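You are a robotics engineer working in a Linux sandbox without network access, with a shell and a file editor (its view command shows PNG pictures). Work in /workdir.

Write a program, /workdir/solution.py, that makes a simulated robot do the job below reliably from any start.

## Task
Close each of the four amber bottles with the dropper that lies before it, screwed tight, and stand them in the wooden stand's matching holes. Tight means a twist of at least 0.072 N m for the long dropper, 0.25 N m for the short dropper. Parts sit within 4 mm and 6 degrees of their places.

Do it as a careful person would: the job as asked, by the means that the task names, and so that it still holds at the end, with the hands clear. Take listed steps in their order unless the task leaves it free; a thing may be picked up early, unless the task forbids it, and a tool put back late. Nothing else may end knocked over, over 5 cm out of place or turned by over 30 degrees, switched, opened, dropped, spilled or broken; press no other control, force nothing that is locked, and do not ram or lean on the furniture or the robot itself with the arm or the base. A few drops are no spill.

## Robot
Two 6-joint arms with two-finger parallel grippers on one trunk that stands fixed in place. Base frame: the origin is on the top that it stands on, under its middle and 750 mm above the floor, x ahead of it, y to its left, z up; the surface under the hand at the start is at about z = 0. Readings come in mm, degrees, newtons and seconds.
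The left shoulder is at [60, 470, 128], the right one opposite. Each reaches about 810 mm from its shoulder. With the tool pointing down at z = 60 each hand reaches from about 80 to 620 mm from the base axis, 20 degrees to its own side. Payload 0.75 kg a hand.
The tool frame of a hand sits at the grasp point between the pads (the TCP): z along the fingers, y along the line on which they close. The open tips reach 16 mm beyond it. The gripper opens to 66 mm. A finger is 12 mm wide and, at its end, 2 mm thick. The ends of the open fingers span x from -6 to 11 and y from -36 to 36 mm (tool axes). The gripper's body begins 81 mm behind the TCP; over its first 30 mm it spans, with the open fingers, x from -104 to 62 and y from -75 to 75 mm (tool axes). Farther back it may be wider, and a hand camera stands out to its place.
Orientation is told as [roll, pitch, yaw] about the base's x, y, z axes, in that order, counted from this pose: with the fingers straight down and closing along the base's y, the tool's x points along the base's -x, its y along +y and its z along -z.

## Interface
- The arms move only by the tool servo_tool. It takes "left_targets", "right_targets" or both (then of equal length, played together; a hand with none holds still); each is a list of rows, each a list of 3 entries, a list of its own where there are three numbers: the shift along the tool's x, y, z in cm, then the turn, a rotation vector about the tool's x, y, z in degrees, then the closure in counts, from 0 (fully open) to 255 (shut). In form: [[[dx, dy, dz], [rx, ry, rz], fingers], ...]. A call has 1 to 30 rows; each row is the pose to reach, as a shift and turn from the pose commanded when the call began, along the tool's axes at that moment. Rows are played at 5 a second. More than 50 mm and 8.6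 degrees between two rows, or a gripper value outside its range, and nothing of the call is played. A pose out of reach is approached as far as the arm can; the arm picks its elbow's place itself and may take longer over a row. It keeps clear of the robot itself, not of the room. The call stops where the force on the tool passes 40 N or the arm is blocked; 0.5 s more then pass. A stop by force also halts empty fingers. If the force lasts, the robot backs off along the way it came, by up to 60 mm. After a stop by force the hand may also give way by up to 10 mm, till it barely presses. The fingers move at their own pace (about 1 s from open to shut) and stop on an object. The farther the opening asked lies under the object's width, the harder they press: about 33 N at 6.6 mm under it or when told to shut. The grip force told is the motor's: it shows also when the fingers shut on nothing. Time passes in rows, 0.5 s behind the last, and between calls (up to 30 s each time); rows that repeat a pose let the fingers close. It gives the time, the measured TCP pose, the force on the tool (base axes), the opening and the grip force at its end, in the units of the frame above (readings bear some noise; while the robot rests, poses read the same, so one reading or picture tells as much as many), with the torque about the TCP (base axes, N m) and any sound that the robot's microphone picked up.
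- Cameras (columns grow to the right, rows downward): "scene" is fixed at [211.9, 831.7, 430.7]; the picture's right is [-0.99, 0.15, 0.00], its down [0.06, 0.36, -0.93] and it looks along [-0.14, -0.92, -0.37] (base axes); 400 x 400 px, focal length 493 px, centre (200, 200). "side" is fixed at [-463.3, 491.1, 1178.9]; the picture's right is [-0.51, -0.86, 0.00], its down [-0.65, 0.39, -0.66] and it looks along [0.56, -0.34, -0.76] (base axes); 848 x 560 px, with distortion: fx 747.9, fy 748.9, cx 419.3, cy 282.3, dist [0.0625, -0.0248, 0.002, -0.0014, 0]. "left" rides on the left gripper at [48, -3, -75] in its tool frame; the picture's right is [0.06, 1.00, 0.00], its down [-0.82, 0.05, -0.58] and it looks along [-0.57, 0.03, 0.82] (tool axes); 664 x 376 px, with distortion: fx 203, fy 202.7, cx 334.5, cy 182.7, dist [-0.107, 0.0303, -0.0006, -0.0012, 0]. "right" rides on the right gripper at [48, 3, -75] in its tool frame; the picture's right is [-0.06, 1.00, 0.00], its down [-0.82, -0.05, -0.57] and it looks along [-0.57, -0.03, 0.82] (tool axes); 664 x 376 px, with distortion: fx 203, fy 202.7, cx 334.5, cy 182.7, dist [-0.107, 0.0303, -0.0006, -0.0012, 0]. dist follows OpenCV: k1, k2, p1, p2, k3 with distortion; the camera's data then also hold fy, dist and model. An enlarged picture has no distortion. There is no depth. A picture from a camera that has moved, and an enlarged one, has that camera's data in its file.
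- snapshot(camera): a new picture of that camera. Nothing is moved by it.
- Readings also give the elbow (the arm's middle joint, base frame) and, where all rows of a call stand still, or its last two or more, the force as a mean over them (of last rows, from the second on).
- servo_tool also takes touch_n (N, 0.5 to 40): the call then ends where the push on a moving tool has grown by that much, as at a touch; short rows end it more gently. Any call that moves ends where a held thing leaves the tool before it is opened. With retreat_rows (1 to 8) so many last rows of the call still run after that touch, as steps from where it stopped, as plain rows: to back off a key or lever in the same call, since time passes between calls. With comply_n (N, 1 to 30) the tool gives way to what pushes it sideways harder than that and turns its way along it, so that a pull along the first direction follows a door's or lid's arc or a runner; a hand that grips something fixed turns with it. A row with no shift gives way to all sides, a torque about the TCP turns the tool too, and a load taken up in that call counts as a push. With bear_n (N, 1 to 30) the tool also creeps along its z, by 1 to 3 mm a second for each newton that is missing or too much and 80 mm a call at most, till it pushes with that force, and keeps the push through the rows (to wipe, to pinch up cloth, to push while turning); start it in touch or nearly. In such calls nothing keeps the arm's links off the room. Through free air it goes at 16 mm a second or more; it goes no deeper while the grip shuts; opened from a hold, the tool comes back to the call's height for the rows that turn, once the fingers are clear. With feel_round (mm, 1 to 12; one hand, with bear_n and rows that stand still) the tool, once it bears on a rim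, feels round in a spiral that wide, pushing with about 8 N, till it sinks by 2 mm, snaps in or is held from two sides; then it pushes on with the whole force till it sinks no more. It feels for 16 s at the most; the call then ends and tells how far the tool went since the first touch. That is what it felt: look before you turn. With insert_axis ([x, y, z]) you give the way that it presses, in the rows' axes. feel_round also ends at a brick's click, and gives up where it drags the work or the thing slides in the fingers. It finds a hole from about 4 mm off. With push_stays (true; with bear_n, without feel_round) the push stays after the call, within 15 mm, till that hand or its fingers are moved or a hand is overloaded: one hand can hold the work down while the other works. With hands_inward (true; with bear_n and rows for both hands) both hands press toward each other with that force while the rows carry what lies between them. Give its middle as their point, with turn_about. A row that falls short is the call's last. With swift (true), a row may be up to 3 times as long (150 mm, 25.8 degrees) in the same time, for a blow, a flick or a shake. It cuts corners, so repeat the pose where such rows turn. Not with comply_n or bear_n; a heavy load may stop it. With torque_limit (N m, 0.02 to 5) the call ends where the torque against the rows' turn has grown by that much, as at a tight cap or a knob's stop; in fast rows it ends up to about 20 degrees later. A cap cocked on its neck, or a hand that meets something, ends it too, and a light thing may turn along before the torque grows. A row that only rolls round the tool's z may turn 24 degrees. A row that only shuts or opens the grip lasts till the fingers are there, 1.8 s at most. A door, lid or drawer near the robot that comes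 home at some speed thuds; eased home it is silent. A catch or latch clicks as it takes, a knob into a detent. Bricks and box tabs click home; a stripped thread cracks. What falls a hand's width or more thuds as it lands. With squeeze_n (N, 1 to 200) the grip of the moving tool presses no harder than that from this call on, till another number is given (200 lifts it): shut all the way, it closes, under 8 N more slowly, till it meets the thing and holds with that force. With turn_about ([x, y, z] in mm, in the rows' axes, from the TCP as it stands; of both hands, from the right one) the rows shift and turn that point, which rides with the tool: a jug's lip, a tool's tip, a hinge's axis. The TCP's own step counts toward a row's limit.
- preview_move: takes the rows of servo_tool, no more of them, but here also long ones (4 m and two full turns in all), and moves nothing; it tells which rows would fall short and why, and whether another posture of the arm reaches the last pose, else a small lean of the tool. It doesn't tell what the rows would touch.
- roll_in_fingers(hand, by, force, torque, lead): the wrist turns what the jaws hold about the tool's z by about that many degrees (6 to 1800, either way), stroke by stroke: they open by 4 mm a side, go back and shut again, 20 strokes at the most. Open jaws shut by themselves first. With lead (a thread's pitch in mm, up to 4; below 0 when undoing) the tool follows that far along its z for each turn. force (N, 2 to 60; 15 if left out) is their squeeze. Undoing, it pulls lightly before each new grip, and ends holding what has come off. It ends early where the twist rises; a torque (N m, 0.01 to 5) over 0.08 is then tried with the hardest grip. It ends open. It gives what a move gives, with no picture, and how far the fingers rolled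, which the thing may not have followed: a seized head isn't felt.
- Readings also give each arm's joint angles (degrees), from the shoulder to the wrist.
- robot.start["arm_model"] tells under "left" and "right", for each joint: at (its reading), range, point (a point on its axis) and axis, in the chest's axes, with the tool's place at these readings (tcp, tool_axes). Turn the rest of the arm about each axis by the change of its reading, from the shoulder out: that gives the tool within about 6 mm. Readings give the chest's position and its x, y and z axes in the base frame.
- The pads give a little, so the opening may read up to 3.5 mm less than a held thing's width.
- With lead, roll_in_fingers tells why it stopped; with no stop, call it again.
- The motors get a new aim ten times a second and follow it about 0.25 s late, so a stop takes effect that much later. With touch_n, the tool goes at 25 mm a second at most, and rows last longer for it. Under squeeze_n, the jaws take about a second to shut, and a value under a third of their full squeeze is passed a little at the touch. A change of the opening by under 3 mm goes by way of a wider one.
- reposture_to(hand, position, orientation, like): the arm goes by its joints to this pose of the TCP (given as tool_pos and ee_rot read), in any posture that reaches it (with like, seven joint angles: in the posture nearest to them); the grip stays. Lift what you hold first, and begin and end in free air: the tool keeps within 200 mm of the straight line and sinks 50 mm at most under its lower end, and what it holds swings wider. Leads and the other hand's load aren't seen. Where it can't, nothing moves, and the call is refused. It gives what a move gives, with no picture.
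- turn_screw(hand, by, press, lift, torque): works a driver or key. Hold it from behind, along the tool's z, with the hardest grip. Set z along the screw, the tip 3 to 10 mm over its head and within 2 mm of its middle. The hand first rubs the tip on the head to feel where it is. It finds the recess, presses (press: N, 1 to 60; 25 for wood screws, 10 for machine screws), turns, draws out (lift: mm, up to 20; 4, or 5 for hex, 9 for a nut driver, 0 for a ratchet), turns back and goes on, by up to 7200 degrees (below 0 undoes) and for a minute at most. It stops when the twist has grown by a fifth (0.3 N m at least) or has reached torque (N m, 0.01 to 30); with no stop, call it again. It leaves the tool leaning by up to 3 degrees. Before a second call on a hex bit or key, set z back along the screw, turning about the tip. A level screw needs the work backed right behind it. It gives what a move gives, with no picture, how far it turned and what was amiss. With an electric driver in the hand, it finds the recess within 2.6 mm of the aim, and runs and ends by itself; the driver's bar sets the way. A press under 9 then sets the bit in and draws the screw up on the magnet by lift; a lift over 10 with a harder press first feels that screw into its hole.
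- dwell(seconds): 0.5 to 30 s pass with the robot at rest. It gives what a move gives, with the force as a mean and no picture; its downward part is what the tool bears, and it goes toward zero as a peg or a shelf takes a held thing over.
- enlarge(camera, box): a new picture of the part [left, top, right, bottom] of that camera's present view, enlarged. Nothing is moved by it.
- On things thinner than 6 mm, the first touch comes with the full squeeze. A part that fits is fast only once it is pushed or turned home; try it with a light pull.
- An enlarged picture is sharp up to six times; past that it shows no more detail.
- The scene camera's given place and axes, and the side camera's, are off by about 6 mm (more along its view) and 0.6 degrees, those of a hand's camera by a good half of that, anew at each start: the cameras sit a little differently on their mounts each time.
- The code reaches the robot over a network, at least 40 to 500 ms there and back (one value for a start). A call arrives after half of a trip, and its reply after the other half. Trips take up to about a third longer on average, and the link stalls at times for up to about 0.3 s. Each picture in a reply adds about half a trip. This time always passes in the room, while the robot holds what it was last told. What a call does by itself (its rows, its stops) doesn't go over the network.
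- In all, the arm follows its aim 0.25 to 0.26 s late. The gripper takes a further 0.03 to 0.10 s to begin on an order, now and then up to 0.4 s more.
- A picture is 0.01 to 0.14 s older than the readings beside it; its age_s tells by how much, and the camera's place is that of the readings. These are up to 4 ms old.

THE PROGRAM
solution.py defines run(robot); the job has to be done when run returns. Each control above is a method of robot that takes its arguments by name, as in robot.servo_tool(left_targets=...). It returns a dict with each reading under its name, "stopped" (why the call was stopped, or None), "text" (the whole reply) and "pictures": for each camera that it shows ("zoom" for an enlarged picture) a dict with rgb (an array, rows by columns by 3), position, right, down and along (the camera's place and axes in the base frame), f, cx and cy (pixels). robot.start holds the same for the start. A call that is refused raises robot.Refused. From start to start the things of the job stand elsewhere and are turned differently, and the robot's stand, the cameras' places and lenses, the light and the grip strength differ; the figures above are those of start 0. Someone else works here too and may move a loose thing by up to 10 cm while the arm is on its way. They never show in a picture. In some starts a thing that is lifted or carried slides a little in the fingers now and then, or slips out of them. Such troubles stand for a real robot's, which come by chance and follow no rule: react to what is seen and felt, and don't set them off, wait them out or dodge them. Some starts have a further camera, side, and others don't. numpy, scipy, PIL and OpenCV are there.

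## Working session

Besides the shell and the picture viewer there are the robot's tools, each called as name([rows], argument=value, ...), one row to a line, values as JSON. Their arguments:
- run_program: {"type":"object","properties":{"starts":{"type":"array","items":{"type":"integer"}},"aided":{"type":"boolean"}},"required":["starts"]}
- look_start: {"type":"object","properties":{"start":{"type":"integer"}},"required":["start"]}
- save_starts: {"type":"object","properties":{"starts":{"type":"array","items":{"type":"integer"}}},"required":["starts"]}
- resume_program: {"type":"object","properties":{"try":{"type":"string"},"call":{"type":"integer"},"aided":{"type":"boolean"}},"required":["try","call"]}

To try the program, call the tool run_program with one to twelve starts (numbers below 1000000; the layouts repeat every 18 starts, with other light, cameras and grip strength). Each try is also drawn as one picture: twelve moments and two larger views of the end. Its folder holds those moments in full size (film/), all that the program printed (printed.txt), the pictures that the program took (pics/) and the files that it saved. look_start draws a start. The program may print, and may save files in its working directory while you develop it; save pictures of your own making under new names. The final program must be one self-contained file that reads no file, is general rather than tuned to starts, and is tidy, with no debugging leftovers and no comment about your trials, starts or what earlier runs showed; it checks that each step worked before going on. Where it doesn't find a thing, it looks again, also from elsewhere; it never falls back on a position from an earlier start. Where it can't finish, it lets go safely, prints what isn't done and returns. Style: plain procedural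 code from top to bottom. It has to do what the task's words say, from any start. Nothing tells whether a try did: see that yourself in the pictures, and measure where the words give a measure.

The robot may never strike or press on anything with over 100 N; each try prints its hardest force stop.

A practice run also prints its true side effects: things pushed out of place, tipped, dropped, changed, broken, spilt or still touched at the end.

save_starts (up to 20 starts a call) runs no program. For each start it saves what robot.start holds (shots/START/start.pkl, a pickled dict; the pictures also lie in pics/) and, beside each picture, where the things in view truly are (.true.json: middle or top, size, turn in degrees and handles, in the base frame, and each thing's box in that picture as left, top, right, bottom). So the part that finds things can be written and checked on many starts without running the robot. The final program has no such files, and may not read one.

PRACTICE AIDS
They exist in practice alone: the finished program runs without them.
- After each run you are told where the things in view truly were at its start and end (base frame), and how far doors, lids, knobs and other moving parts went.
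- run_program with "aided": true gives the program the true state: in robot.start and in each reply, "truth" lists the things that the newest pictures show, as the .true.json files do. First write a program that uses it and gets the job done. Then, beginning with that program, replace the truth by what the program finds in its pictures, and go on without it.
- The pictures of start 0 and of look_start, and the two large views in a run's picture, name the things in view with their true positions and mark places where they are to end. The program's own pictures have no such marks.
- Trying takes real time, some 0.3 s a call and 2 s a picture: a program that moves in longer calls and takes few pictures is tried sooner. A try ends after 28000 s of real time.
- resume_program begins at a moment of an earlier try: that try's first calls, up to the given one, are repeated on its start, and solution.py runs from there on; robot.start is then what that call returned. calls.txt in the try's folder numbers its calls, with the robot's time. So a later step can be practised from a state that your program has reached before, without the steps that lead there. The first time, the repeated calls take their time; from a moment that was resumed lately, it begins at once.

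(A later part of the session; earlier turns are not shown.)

```bash
cd /workdir && cat src/p4.py
```

```text
# ---------------------------------------------------------------- keeping clear

def hand_points(arm, opening):
    """Points on the gripper and on what it holds, in the tool frame."""
    points = [[x * (4.7 + 0.17 * back), side * (opening / 2 + out * (3 + 0.53 * back)), TIPS - back]
              for back in (0, 10, 20, 35, 50, 65, 80) for x in (-1, 1) for side in (-1, 1) for out in (0, 1)]
    for xs, ys, zs in (((-22, 22), range(-75, 76, 25), (-81, -105)), ((36, 62), (-15, 15), (-60, -90)),
                       ((-104, -65), (-21, 21), (-105, -145)), ((-30, 30), (-35, 35), (-150, -HAND))):
        points += [[x, y, z] for x in xs for y in ys for z in zs]
    if arm.load and arm.load.kind == 'cap':
        points += list(carry(arm.hold, [-arm.load.stem * Z, height_of('cap') * Z]))
    elif arm.load:
        points += list(carry(arm.hold, radius_of(arm.load.kind) * np.array([X, Y, -X, -Y])))
    return np.array(points)


def posts(skip=None):
    """What stands on the table, as upright cylinders: x, y, radius and top."""
    found = [[0, 0, 58, 70], [-15, 0, 40, 900]] + [[*arm.shoulder[:2], 55, 170] for arm in world.arms]
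    for thing in world.things:
        if thing is skip or not thing.on_table:
            continue
        if thing.kind == 'cap':
            found += [[*carry(thing.pose, along * Z)[:2], 10.5, 21] for along in (8, 20, 32)]
            found += [[*carry(thing.pose, -along * Z)[:2], 4, 14] for along in np.arange(5, thing.stem, 8)]
        else:
            found.append([*thing.pose[:2, 3], radius_of(thing.kind), thing.pose[2, 3] + top_of(thing)])
    return np.array(found)


def clutter_gap(points, edge):
    """How near points come to the clutter at the back of the table, which begins at x = edge."""
    left = points[points[:, 1] > -90]
    return min(np.maximum(edge + behind - left[:, 0], left[:, 2] - height).min(initial=np.inf)
               for behind, height in ((0, 130), (15, 185), (65, 300)))


def clearance(arm, poses, opening, target=None):
    """How near the hand comes to the other hand, to the clutter and to the things, but for its target."""
    points = np.vstack([carry(pose, hand_points(arm, opening)) for pose in poses])
    cylinders = posts(target)
    beside = norm(points[:, None, :2] - cylinders[:, :2], axis=2) - cylinders[:, 2]
    mate = carry(tool(other(arm)), hand_points(other(arm), other(arm).width))
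    edge = max(world.far_edge, middle_of(target)[0] + 45) if target else world.far_edge
    return min(np.maximum(beside, points[:, 2:] - cylinders[:, 3]).min(), clutter_gap(points, edge),
               norm(points[::3, None] - mate, axis=2).min() - 15)


def drawn_back(arm, pose):
    """The joint angles of a pose, drawn straight back till the hand is clear of the clutter."""
    while clutter_gap(carry(pose, hand_points(arm, arm.width)), world.far_edge) < 15:
        pose = frame(-10 * X) @ pose
    return joints_for(arm, pose)


def travel(arm, pose):
    """Moves through free air, by way of a high pose near the shoulder if the direct way is not clear."""
    if np.abs(joints_for(arm, pose) - arm.read - arm.offset).max() < 1.5:
        return
    start, end = drawn_back(arm, tool(arm)), drawn_back(arm, pose)

    def high(q):
        return np.array([q[0], -4, 84, q[3], np.clip(q[4] + (q[1] + q[2] - 80) * np.cos(np.radians(q[3])), 25, 120), q[5]])

    routes, gaps = [[start, end], [start, high((start + end) / 2), end], [start, high(start), high(end), end]], []
    for route in routes:
        path = [q for a, b in zip(route, route[1:]) for q in np.linspace(a, b, 12)]
        gaps.append(min(clearance(arm, [forward(arm, q) for q in path[1:-1]], arm.width), 15))
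        if gaps[-1] == 15:
            break
    dbg('travel', arm.name, np.array(gaps), start, end, when=gaps[0] < 15)
    swing(arm, *[forward(arm, q) for q in routes[int(np.argmax(gaps))]], pose)


# ---------------------------------------------------------------- picking up and putting down

PINCH_OPENING = 38
BELOW_LIP = {'large': 43, 'slim': 39, 'squat': 39}  # where a bottle is gripped from the side


def fallen(thing):
    return thing.kind != 'cap' and lies(thing)


def opening_for(thing):
    return OPEN if fallen(thing) else PINCH_OPENING


def grasp_height(thing):
    """Where on its axis a thing is picked up: by the collar, by the neck or, a fallen bottle, by the body."""
    if thing.kind == 'cap':
        return COLLAR / 2
    return height_of(thing.kind) - (BELOW_LIP[thing.kind] if lies(thing) else 4 if thing.dropper else 6.5)


def grasp_pose(thing, plan):
    """The tool's pose for pinching a thing from above."""
    azimuth, depth, lean = plan.outward, 6, np.radians(plan.lean)
    if lies(thing):
        azimuth = bearing(thing.pose[:3, 2] if fallen(thing) else -thing.pose[:3, 2])
        depth = (radius_of(thing.kind) - 3.5 - 4.7 * np.sin(lean)) / np.cos(lean)
    axes = pointing(azimuth + plan.swerve, 90 - plan.lean)
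    return frame(carry(thing.pose, grasp_height(thing) * Z), axes) @ frame((depth - TIPS) * Z)


def lift_for(thing):
    """How far a thing must be raised to pass over the others."""
    return 25 + max([60] + [top_of(rest) for rest in world.things
                            if rest is not thing and rest.on_table and rest.kind != 'cap' and not rest.placed])


def grasp_plans(arm, thing):
    """The swerves and leans with which the arm reaches a thing, those with the most room round the hand first."""
    plans, outward = [], bearing(thing.pose[:3, 3] - arm.shoulder)
    swerves, cost = ((0, -14, 14), 0.8) if lies(thing) else (range(-150, 151, 15), 0.01)
    for swerve in swerves:
        for lean in (0, 10) if fallen(thing) else (0, 10, 20, 30):
            plan = SimpleNamespace(outward=outward, swerve=swerve, lean=lean)
            pose = grasp_pose(thing, plan)
            if within_reach(arm, pose, 3) and within_reach(arm, raised(pose, lift_for(thing) + 10), 3):
                room = clearance(arm, [pose], opening_for(thing), thing)
                failures = sum(angle_between(pose[:3, 0], axes[:, 0]) < 8 for axes in thing.blocked)
                plan.merit = min(room, 18) - 0.15 * lean - cost * abs(swerve) - 6 * failures
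                plans.append(plan)
    return sorted(plans, key=lambda plan: -plan.merit)


def sight(arm, thing):
    """Takes the pose of a thing on the table anew from a close picture."""
    if lies(thing):
        kind, spread = thing.kind, [2, 6, 6, 6, 1.5]
        guess = lying(kind, middle_of(thing), bearing(-thing.pose[:3, 2]), thing.dip)
    elif thing.dropper:
        kind, spread, guess = 'cap', [6, 6, 2, 0.5, 0.5], cap_on(thing, frame(thing.pose[:3, 3]))
    else:
        kind, spread, guess = thing.kind, [6, 6, 2, 0.3, 0.3], standing(thing.pose[:3, 3])
    view = look_at(arm, carry(guess, [[0, 0, 0], [0, 0, height_of(kind)]]), radius_of(kind) + 14)
    pose, share = fit_shape(view, kind, guess, spread, span=14)
    if kind != thing.kind:
        pose = pose @ inv(cap_on(thing, np.eye(4)))
    dbg('sight', thing.kind, share, pose[:3, 3] - thing.pose[:3, 3], check(thing, pose))
    if share < (0.55 if kind == 'cap' else 0.4):
        thing.missing = True
        raise Trouble(f'the {thing.name} is not where it was')
    thing.pose = pose


def centred(hold, height):
    """A round thing's pose in the tool frame after flat fingers have closed on it at a height on its axis."""
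    axis = unit(hold[:3, 2] * [1, 0, 1])
    return frame(carry(hold, height * Z) * [1, 0, 1], np.c_[np.cross(Y, axis), Y, axis]) @ frame(-height * Z)


def grip(arm, thing, pose, height):
    """Shuts the fingers on a thing that has the given pose, at a height on its axis."""
    arm.load, arm.hold, thing.on_table = thing, centred(inv(tool(arm)) @ pose, height), False
    fingers(arm, 0)
    dbg('gripped', arm.name, arm.width)


def let_go(arm, opening=PINCH_OPENING):
    arm.load = None
    fingers(arm, opening)


def held(arm):
    return tool(arm) @ arm.hold


def from_side(arm):
    """Whether the arm holds a bottle by its body."""
    return bool(arm.load) and arm.load.kind != 'cap' and abs(arm.hold[0, 2]) > 0.8


def sight_held(arm):
    """Takes the pose of the thing in a hand anew if it has slid or turned in the fingers."""
    thing = arm.load
    if thing.kind == 'cap' or from_side(arm):
        kind, part = thing.kind, np.eye(4)
    elif thing.tight:
        kind, part = 'cap', cap_on(thing, np.eye(4))
    else:
        return
    ends = [[0, 0, 0], [0, 0, height_of(kind)]]
    view = look_at(arm, carry(held(arm) @ part, ends + [[0, 0, -20]]), radius_of(kind) + 8)
    slide = slide_of(view, kind, held(arm) @ part)
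    dbg('slide', arm.name, thing.kind, float(slide), arm.width, check(thing, held(arm)))
    if slide > 3.2:
        arm.hold = arm.hold @ frame(-(slide + 1) * Z)
    if from_side(arm):
        guess = held(arm)
        pose, share = fit_shape(view, kind, guess, [0.5, 0.5, 2, 0.3, 5], pivot=inv(arm.hold)[2, 3])
        dbg('held', arm.name, share, (inv(guess) @ pose)[:3, 3], turn_of((inv(guess) @ pose)[:3, :3]), check(arm.load, guess), check(arm.load, pose))
        if share > 0.45 and angle_between(pose[:3, 2], guess[:3, 2]) > 5.5:
            arm.hold = inv(tool(arm)) @ pose


def pick(arm, thing):
    """Picks a thing up from the table and lifts it over the others."""
    plans, lift = grasp_plans(arm, thing), lift_for(thing)
    if plans:
        travel(arm, raised(grasp_pose(thing, plans[0]), lift))
    for plan in plans:
        grasp = grasp_pose(thing, plan)
        if allowed(arm, raised(grasp, lift), grasp):
            break
    else:
        raise Trouble(f'the {thing.name} is out of reach')
    dbg('pick', arm.name, thing.kind, plan.swerve, plan.lean, plan.merit)
    if plan is not plans[0]:
        travel(arm, raised(grasp, lift))
    if lies(thing) or thing.dropper:
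        fingers(arm, opening_for(thing))
        glide(arm, raised(grasp, 55))
        sight(arm, thing)
    else:
        fingers(arm, OPEN)
        glide(arm, frame(max(30 - 1.5 * plan.lean, 0) * unit(grasp[:3, 0] * [1, 1, 0])) @ raised(grasp, 45))
        sight(arm, thing)
        fingers(arm, PINCH_OPENING)
    grasp = grasp_pose(thing, plan)
    over = raised(grasp, 40 if thing.dropper or fallen(thing) else 24)
    glide(arm, over)
    settle(arm, over, 2)
    if all(glide(arm, raised(grasp, 0.3), stride=10) > 6 for _ in range(2)):
        thing.missing = True
        thing.blocked.append(grasp[:3, :3])
        raise Trouble(f'something is in the way of the fingers at the {thing.name}')
    settle(arm, grasp)
    dbg('at grasp', (inv(grasp) @ tool(arm))[:3, 3], check(thing))
    grip(arm, thing, thing.pose, grasp_height(thing))
    glide(arm, raised(grasp, lift), stride=20)
    if fallen(thing):
        world.mismatch = world.mismatch_above = np.zeros(3)
        stand_by(arm)
    if thing.kind != 'cap':
        sight_held(arm)


def upright(arm, place, height, azimuth):
    """The tool pose that holds a bottle upright with its point at `height` on a place."""
    lean = np.degrees(np.arctan2(-arm.hold[0, 2], -arm.hold[2, 2]))
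    return frame(place, pointing(azimuth, 90 - lean)) @ frame(-carry(arm.hold, height * Z))


def set_down(arm):
    """Puts the held thing on a free spot that both hands reach."""
    thing, cylinders = arm.load, posts()
    spots = [np.array([x, y, 0]) for x in range(150, 311, 20) for y in range(-60, 41, 20)
             if all(norm([x, y] - mate.shoulder[:2]) < 530 for mate in world.arms)]
    spot = max(spots, key=lambda spot: min((norm(cylinders[:, :2] - spot[:2], axis=1) - cylinders[:, 2]).min(), 80)
               - norm(spot - [220, -10, 0]) / 20)

    def on_spot():
        if thing.kind == 'cap':
            return lying('cap', spot - thing.stem / 2 * X, 0, thing.dip) @ inv(arm.hold)
        return upright(arm, spot, 0, bearing(spot - arm.shoulder))

    travel(arm, raised(on_spot(), lift_for(thing)))
    sight_held(arm)
    glide(arm, raised(on_spot(), 18))
    touch_down(arm, raised(on_spot(), 18), lambda: tool(arm)[2, 3])
    dbg('set down', held(arm)[:3, 3] - spot, check(thing, held(arm)))
    thing.pose, thing.on_table = held(arm) if thing.kind == 'cap' else standing(held(arm)[:3, 3]), True
    let_go(arm)
    glide(arm, raised(tool(arm), 70), stride=20)
```

```bash
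cd /workdir && cat src/p5.py
```

```text
# ---------------------------------------------------------------- closing a bottle

STROKE = 120  # the hand's roll to either side
TIGHT = {LONG_STEM: 0.072 + 0.12, SHORT_STEM: 0.25 + 0.07}  # N m: the twist asked for, and more for friction
COCKED = 8  # a cap that leans more than this does not sit on its thread
# Where a part is tried, one after the other, if it does not go in at once.
ASIDES = [radius * turn(angle * Z)[:, 0] for radius, angle in (
    (0, 0), (2.8, 0), (0, 0), (1.8, 180), (1.8, 90), (1.8, 270), (1.5, 0),
    (3.2, 180), (3.2, 60), (3.2, 300), (3.2, 120), (3.2, 240))]


def station(worker):
    """Where a bottle's lip is while it is being closed."""
    return np.array([250, 50 * worker.sign, 200])


def with_y(pose, way):
    """The same pose of a round thing, turned about its axis so that its y is nearest to `way`."""
    across = unit(np.cross(way, pose[:3, 2]))
    return frame(pose[:3, 3], np.c_[across, np.cross(pose[:3, 2], across), pose[:3, 2]])


def side_grasp(holder, kind, pose):
    """The holder's pose round the body of a bottle."""
    pose = with_y(pose, own_pose(holder, *WAIT)[:3, 1])
    return pose @ frame((height_of(kind) - BELOW_LIP[kind]) * Z, turn(90 * Y))


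def present(holder):
    """Brings the bottle in the holder's hand to the station, upright."""
    foot = frame(station(other(holder)) - height_of(holder.load.kind) * Z)
    glide(holder, with_y(foot, own_pose(holder, *WAIT)[:3, 1]) @ inv(holder.hold))


def hand_over(worker, holder):
    """The holder takes the bottle's body from the side while the worker holds its neck."""
    bottle, lip = worker.load, station(worker)
    kind = bottle.kind
    travel(holder, own_pose(holder, *WAIT))
    fingers(holder, OPEN)
    travel(worker, upright(worker, lip, height_of(kind), 0))
    pose = held(worker)
    for back, span, spread in ((70, 12, [0.05, 5, 5, 5, 0.02]), (30, 0, [0.05, 3, 1.5, 1, 0.02])):
        glide(holder, side_grasp(holder, kind, pose) @ frame(-back * Z))
        view = look_at(holder, carry(pose, [[0, 0, 0], [0, 0, height_of(kind)]]), radius_of(kind) + 14)
        pose, share = fit_shape(view, kind, with_y(pose, tool(holder)[:3, 1]), spread, height_of(kind) - 6, span)
        dbg('side', share, pose[:3, 3] - held(worker)[:3, 3], check(bottle, pose))
        if share < 0.3:
            raise Trouble(f'the {holder.name} hand does not see the {bottle.name}')
    grasp = side_grasp(holder, kind, pose)
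    glide(holder, grasp, stride=15)
    settle(holder, grasp, 1.5)
    mismatch = carry(held(worker), height_of(kind) * Z) - carry(pose, height_of(kind) * Z)
    mismatch[2] = min(mismatch[2], 0)  # a bottle that hangs lower than the worker knows has slid in its fingers
    world.mismatch = world.mismatch_above = mismatch
    grip(holder, bottle, pose, height_of(kind) - BELOW_LIP[kind])
    let_go(worker)
    glide(worker, raised(tool(worker), 45))
    stand_by(holder)


def presented(holder):
    """The pose of the holder's bottle as the worker must take it, since the two arms' errors differ."""
    return frame(world.mismatch) @ held(holder)


def over_neck(worker, pose, kind, gap):
    """The worker's pose that holds the dropper on a bottle's axis, its collar `gap` over the lip."""
    cap = with_y(pose, pointing(-20 * worker.sign, 0, 180)[:, 1]) @ frame((height_of(kind) + gap) * Z)
    return cap @ inv(worker.hold)


def line_up(worker, holder, first):
    """Measures where the stem is beside the bottle's axis, corrects for it and tells how far off it was.

    Each hand's camera tells that across its own line of sight, so the errors of the two arms drop out.
    The first look, with the whole stem in view, also tells how the dropper leans in the fingers.
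    """
    kind, cap, axis = holder.load.kind, held(worker), held(holder)[:3, 2]
    length = worker.load.stem - 9 if first else 11
    ends, lip = carry(cap, [[0, 0, -2], [0, 0, -length]]), height_of(kind) * Z
    ways, gaps = [axis], [[0, 0]]
    for arm, shift, spread in ((holder, -world.mismatch, 1.5), (worker, np.zeros(3), 5)):
        guess = with_y(frame(shift) @ presented(holder), tool(arm)[:3, 1])
        view = look_at(arm, np.vstack([ends + shift, carry(guess, lip - 36 * Z)]), radius_of(kind) + 4)
        bottle, share = fit_shape(view, kind, guess, [0.05, spread, spread, 0.02, 0.02], span=12 * (arm is worker))
        stem, clearness = (ends, 1) if arm is worker else fit_stem(
            view, ends + shift, 0.15 * length if first else 0, 13 if first else 5)
        mouth = carry(bottle, lip)
        ways.append(unit(np.cross(axis, mouth - view.pose[:3, 3])))
        gaps.append((stem - mouth) @ ways[-1])
        dbg(' stem', arm.name, share, float(clearness), gaps[-1], (inv(guess) @ bottle)[:3, 3])
        if share < 0.12 or clearness < (0.35 if first else 0.6):
            if first:
                raise Trouble('the stem and the neck are not seen clearly')
            gaps[-1] = [0, 0]
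    upper, lower = np.linalg.solve(ways, gaps).T
    if first:
        lean = np.degrees(np.cross(cap[:3, 2], unit(axis * (length - 2) + upper - lower)))
        worker.hold = worker.hold @ frame(-2 * Z, turn(lean @ cap[:3, :3])) @ frame(2 * Z)
    error = ends[0] - upper - carry(presented(holder), lip)
    world.mismatch = world.mismatch + error - (error @ axis) * axis
    dbg('line up', upper, lower, world.mismatch, collar_gap(worker, holder), true_gap())
    return max(norm(upper), norm(lower))


def collar_gap(worker, holder):
    return (inv(presented(holder)) @ held(worker))[2, 3] - height_of(holder.load.kind)


def seat(worker, holder):
    """Lowers the collar over the neck. If it stays on the lip, lifts it and tries a little to the side."""
    kind, gaps = holder.load.kind, []
    for aside in ASIDES:
        goal = over_neck(worker, frame(aside) @ presented(holder), kind, 4)
        glide(worker, goal, stride=8)
        settle(worker, goal, 0.8)
        dbg('over lip', aside[:2], collar_gap(worker, holder), true_gap())
        gaps.append(touch_down(worker, goal, lambda: collar_gap(worker, holder)))
        dbg('touched', gaps[-1], true_gap())
        if gaps[-1] < max(max(gaps) - 5, -RESTING - 1.5):
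            return
        glide(worker, raised(tool(worker), 11 - collar_gap(worker, holder)), stride=6)
    raise Trouble('the collar does not go over the neck')


def insert(worker, holder):
    """Lowers the dropper's stem into the bottle and leaves its cap resting on the neck."""
    bottle, dropper = holder.load, worker.load
    kind, stem = bottle.kind, dropper.stem
    stand_by(holder)
    sight_held(holder)
    if tool(worker)[2, 0] < 0.5:
        travel(worker, own_pose(worker, 250, 150, 260, -20, 90, 0))
    foot = frame(station(worker) - height_of(kind) * Z)
    travel(worker, over_neck(worker, foot, kind, stem + 30))
    sight_held(worker)
    if carry(held(worker), -stem * Z)[2] < station(worker)[2] + 22:
        glide(worker, over_neck(worker, foot, kind, stem + 30))
    present(holder)
    for gap, first in ((stem + 15, True), (27, False)):
        for _ in range(4):
            goal = over_neck(worker, presented(holder), kind, gap)
            glide(worker, goal, stride=12)
            if collar_gap(worker, holder) > gap + 7:
                raise Trouble('the stem has met the lip')
            settle(worker, goal, 1.5)
            if line_up(worker, holder, first) < 2.5:
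                break
        else:
            raise Trouble('the stem does not line up with the neck')
    seat(worker, holder)
    bottle.dropper, bottle.turned = dropper, 0
    let_go(worker)
    glide(worker, tool(worker) @ frame(-40 * Z), stride=15)
    dbg('released', true_gap())
    glide(worker, raised(tool(worker), 60))


def over_cap(worker, holder, angle, height=0):
    """The worker's pose from above, `height` over its place round the collar, its last joint at an angle."""
    cap = cap_on(holder.load, presented(holder))
    azimuth = bearing(cap[:3, 3] - worker.shoulder) - angle - worker.offset[5]
    return with_y(cap, pointing(azimuth)[:, 1]) @ frame((2 + TIPS + height) * Z, DOWN)


def reach_over(worker, holder):
    """Takes the worker's open hand over the neck of the bottle that the holder presents."""
    present(holder)
    world.mismatch = world.mismatch_above
    if tool(worker)[2, 0] > 0.5:
        glide(worker, over_cap(worker, holder, STROKE * worker.sign, 55))
    else:
        travel(worker, over_cap(worker, holder, np.clip(worker.read[5], -STROKE, STROKE), 55))


def sight_cap(worker, holder):
    """Takes the place of the cap on the held bottle anew. Tells whether it sits straight."""
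    guess = cap_on(holder.load, presented(holder))
    view = look_at(worker, carry(guess, [[0, 0, 0], [0, 0, height_of('cap')]]), 20)
    seen, share = fit_shape(view, 'cap', guess, [3, 3, 3, 3, 3], pivot=COLLAR / 2, span=12)
    straight = angle_between(seen[:3, 2], guess[:3, 2]) < COCKED
    dbg('cap', share, carry(seen, COLLAR / 2 * Z) - carry(guess, COLLAR / 2 * Z), angle_between(seen[:3, 2], guess[:3, 2]), true_gap())
    if share < 0.4:
        holder.load.dropper.missing, holder.load.dropper, holder.load.tight = True, None, False
        raise Trouble(f'the dropper is not on the {holder.load.name}')
    if straight:
        world.mismatch = world.mismatch + carry(seen, COLLAR / 2 * Z) - carry(guess, COLLAR / 2 * Z)
    return straight


def come_round(worker, holder, angle, height=0, opening=PINCH_OPENING):
    """Brings the open fingers round the collar, or lower. Tells whether a cap sits straight there."""
    fingers(worker, opening)
    roll(worker, angle)
    glide(worker, over_cap(worker, holder, angle, 45))
    straight = bool(holder.load.dropper) and sight_cap(worker, holder)
    goal = over_cap(worker, holder, angle, height)
    glide(worker, goal, stride=15)
    settle(worker, goal, 1.0)
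    return straight


def twist(arm):
    """The mean twist that a resting hand keeps up about its axis."""
    return np.mean([-tool(arm)[:3, 2] @ note(world.robot.dwell(seconds=0.5))[arm.name + '_torque'] for _ in range(4)])


def screw(worker, holder):
    """Turns the cap down from above, stroke by stroke, till it bears the twist that is asked for."""
    bottle, wanted = holder.load, TIGHT[holder.load.dropper.stem]
    reach_over(worker, holder)
    for _ in range(5):
        come_round(worker, holder, -STROKE)
        fingers(worker, 0, 15)
        reply = roll(worker, STROKE, pace=9, press=2.5, torque_limit=0.1)
        bottle.turned += worker.read[5] + STROKE
        dbg('stroke', bottle.turned, reply[worker.name + '_torque'][2], worker.width, true_gap())
        if reply['stopped']:
            break
    for _ in range(3):
        straight = come_round(worker, holder, -STROKE)
        fingers(worker, 0)
        for _ in range(10):
            reply = roll(worker, worker.read[5] + 2, pace=1)
            dbg(' tighten', worker.read[5], reply[worker.name + '_torque'][2], worker.width, reply[worker.name + '_grasp_force'], true_gap())
            if reply[worker.name + '_torque'][2] > wanted and twist(worker) > wanted:
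                dbg('TIGHT', straight, true_gap())
                bottle.tight = straight and bottle.turned > 360
                if bottle.tight:
                    return
                roll(worker, -STROKE - 40, pace=9)
                raise Trouble(f'the cap is jammed on the {bottle.name}')
    raise Trouble(f'the {bottle.name} does not get tight')


def take_back(worker, holder):
    """The worker takes the bottle from above, by its cap if that is tight, and the holder draws away."""
    bottle = holder.load
    if norm(tool(worker)[:3, 3] - over_cap(worker, holder, 0)[:3, 3]) > 25:
        reach_over(worker, holder)
    across = bearing(station(worker) - worker.shoulder)
    height = 0 if bottle.tight else RESTING + 5 - BELOW_LIP[bottle.kind]
    opening = PINCH_OPENING if bottle.tight else OPEN
    come_round(worker, holder, across, height, opening)
    grip(worker, bottle, presented(holder), height_of(bottle.kind) - 5 + height)
    let_go(holder, OPEN)
    glide(holder, tool(holder) @ frame(-60 * Z), stride=20)
    glide(holder, own_pose(holder, *WAIT))


# ---------------------------------------------------------------- the stand

def sight_foot(arm, view):
    """Takes the pose of a bottle that hangs over the stand anew, since it may have swung round its collar."""
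    kind, fits = arm.load.kind, []
    pivot = height_of(kind) - 5
    for angle in range(-12, 13, 4):
        guess = held(arm) @ frame(pivot * Z, turn(angle * Y)) @ frame(-pivot * Z)
        pose, share = fit_shape(view, kind, guess, [1, 2, 0.05, 0.02, 4], pivot, foot=True)
        fits.append((share - 0.004 * abs(angle), pose))
    share, pose = max(fits, key=lambda fit: fit[0])
    dbg('foot', share, pose[:3, 3] - held(arm)[:3, 3], turn_of((inv(held(arm)) @ pose)[:3, :3]), check(arm.load, pose))
    if share > 0.6:
        arm.hold = inv(tool(arm)) @ pose


def put_in_stand(arm, hole):
    """Stands the held bottle in a hole of the stand."""
    bottle = arm.load

    def floor():
        return carry(world.stand, [HOLES[hole][1], 0, HOLE_FLOOR])

    def over_hole(height):
        return upright(arm, floor() + height * Z, 0, bearing(world.stand[:3, 0]))

    def see_hole(height):
        glide(arm, over_hole(height))
        view = look_at(arm, [floor() + 18 * Z], 65)
        pose, length = fit_stand(view, world.stand)
        dbg('stand', pose[:3, 3] - world.stand[:3, 3], length)
        if length < 100:
            glide(arm, over_hole(clear))
            find_stand(arm)
            raise Trouble('the stand has moved')
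        move_stand(pose)
        sight_foot(arm, view)

    clear = 20 + max([50] + [top_of(rest) for rest in world.things if rest.placed])
    travel(arm, over_hole(clear))
    sight_held(arm)
    see_hole(70)
    for aside in ASIDES[:1] + ASIDES[2:7]:
        see_hole(38)
        goal = frame(aside) @ over_hole(26)
        glide(arm, goal, stride=10)
        settle(arm, goal, 0.8)
        dbg('over hole', true_foot(bottle, hole))
        level = touch_down(arm, goal, lambda: held(arm)[2, 3] - floor()[2], lowest=2)
        dbg('down', level, true_foot(bottle, hole))
        if level < 8:
            break
        glide(arm, raised(tool(arm), 25), stride=8)
    else:
        raise Trouble(f'the {bottle.name} does not go into its hole')
    bottle.pose, bottle.on_table = frame(floor()), True
    let_go(arm)
    glide(arm, over_hole(55), stride=15)
    sight(arm, bottle)
    dbg('stood', bottle.pose[:3, 3] - floor(), true_foot(bottle, hole))
    if norm(carry(bottle.pose, height_of(bottle.kind) * Z) - floor() - height_of(bottle.kind) * Z) > 7:
        raise Trouble(f'the {bottle.name} does not sit in its hole')
    bottle.placed = True
    glide(arm, over_hole(clear))


# ---------------------------------------------------------------- the job

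def choose_worker(bottle, dropper):
    """The hand that has more room at both parts; the right one if even, since it also serves the stand."""
    def merit(arm):
        on_bottle, on_dropper = grasp_plans(arm, bottle), grasp_plans(arm, dropper)
        if not on_dropper:
            return -1000
        return min(on_dropper[0].merit, on_bottle[0].merit if on_bottle else 0, 12) + 3 * (arm.name == 'right')

    return max(world.arms, key=merit)


def next_step(bottle, dropper, hole):
    """Does the one step that is due, going by where the bottle and its dropper are. True when all are done."""
    right = world.arms[1]
    carrier = next((arm for arm in world.arms if arm.load is bottle), None)
    if bottle.missing:
        find_again(bottle)
    elif dropper.missing:
        find_again(dropper)
    elif carrier is None:
        arm = right if bottle.tight else choose_worker(bottle, dropper)
        if fallen(bottle):  # the hand that picks it up has it by the body, and so is its holder
            arm = other(arm)
        if not grasp_plans(arm, bottle):
            arm = other(arm)
        stand_by(other(arm))
        pick(arm, bottle)
    elif not from_side(carrier):
        if bottle.tight and carrier is right:
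            put_in_stand(right, hole)
        elif bottle.tight or not grasp_plans(carrier, dropper):
            set_down(carrier)
        else:
            hand_over(carrier, other(carrier))
    elif other(carrier).load:
        insert(other(carrier), carrier)
    elif bottle.dropper and not bottle.tight:
        screw(other(carrier), carrier)
    elif bottle.tight or not grasp_plans(other(carrier), dropper):
        take_back(other(carrier), carrier)
    else:
        stand_by(carrier)
        pick(other(carrier), dropper)
    return bottle.placed


def put_away():
    """Does one step toward empty hands. True when they are empty."""
    for arm in sorted(world.arms, key=from_side):
        if from_side(arm):
            take_back(other(arm), arm)
        elif arm.load:
            stand_by(other(arm))
            set_down(arm)
        else:
            continue
        return False
    return True


def draw_back():
    """Parts the hands and takes them clear after a step has failed."""
    for arm in sorted(world.arms, key=from_side):
        servo(arm, np.zeros((5, 2, 3)))
        if arm.load is None or (arm.load is other(arm).load and not from_side(arm)):
            level = abs(tool(arm)[2, 2]) < 0.5
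            let_go(arm, max(arm.width, OPEN if level else PINCH_OPENING))
            if level:
                glide(arm, tool(arm) @ frame(-45 * Z), stride=15)
                continue
        if not from_side(arm):
            glide(arm, raised(tool(arm), np.clip(330 - tool(arm)[2, 3], 0, 110)), stride=15)
    return True


def persist(step, *parts):
    """Repeats a step till it tells that all is done, drawing back after each failure. False if it never does."""
    failures, failed = 0, False
    for _ in range(40):
        try:
            if failed:
                draw_back()
            failed = False
            if step(*parts):
                return True
        except (Trouble, world.robot.Refused) as trouble:
            print(f'Trouble: {trouble}.')
            dbg('TROUBLE', trouble)
            failures, failed = failures + 1, True
            if failures > 4:
                break
    return False


def look_round():
    world.things = []
    world.pairs = find_things()
    find_stand(world.arms[1])
    behind_parts = max(middle_of(thing)[0] for thing in world.things) + 45
    world.far_edge = max(world.far_edge, min(behind_parts, world.stand[0, 3] + 70))
    return True


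def withdraw():
    for arm in world.arms:
        park(arm)
    return True


def run(robot):
    get_ready(robot)
    if not (persist(withdraw) and persist(look_round)):
        print('Not done: no bottle is closed, since the things were not all found.')
        return
    for hole, (bottle, dropper) in enumerate(world.pairs):
        dbg('=====', hole, bottle.kind)
        if not persist(next_step, bottle, dropper, hole):
            print(f'Not done: the {bottle.name} is not closed and in its hole.')
            persist(draw_back)
            if not persist(put_away):
                print('Not done: the remaining bottles, since a hand could not put its load down.')
                return
    persist(withdraw)
```

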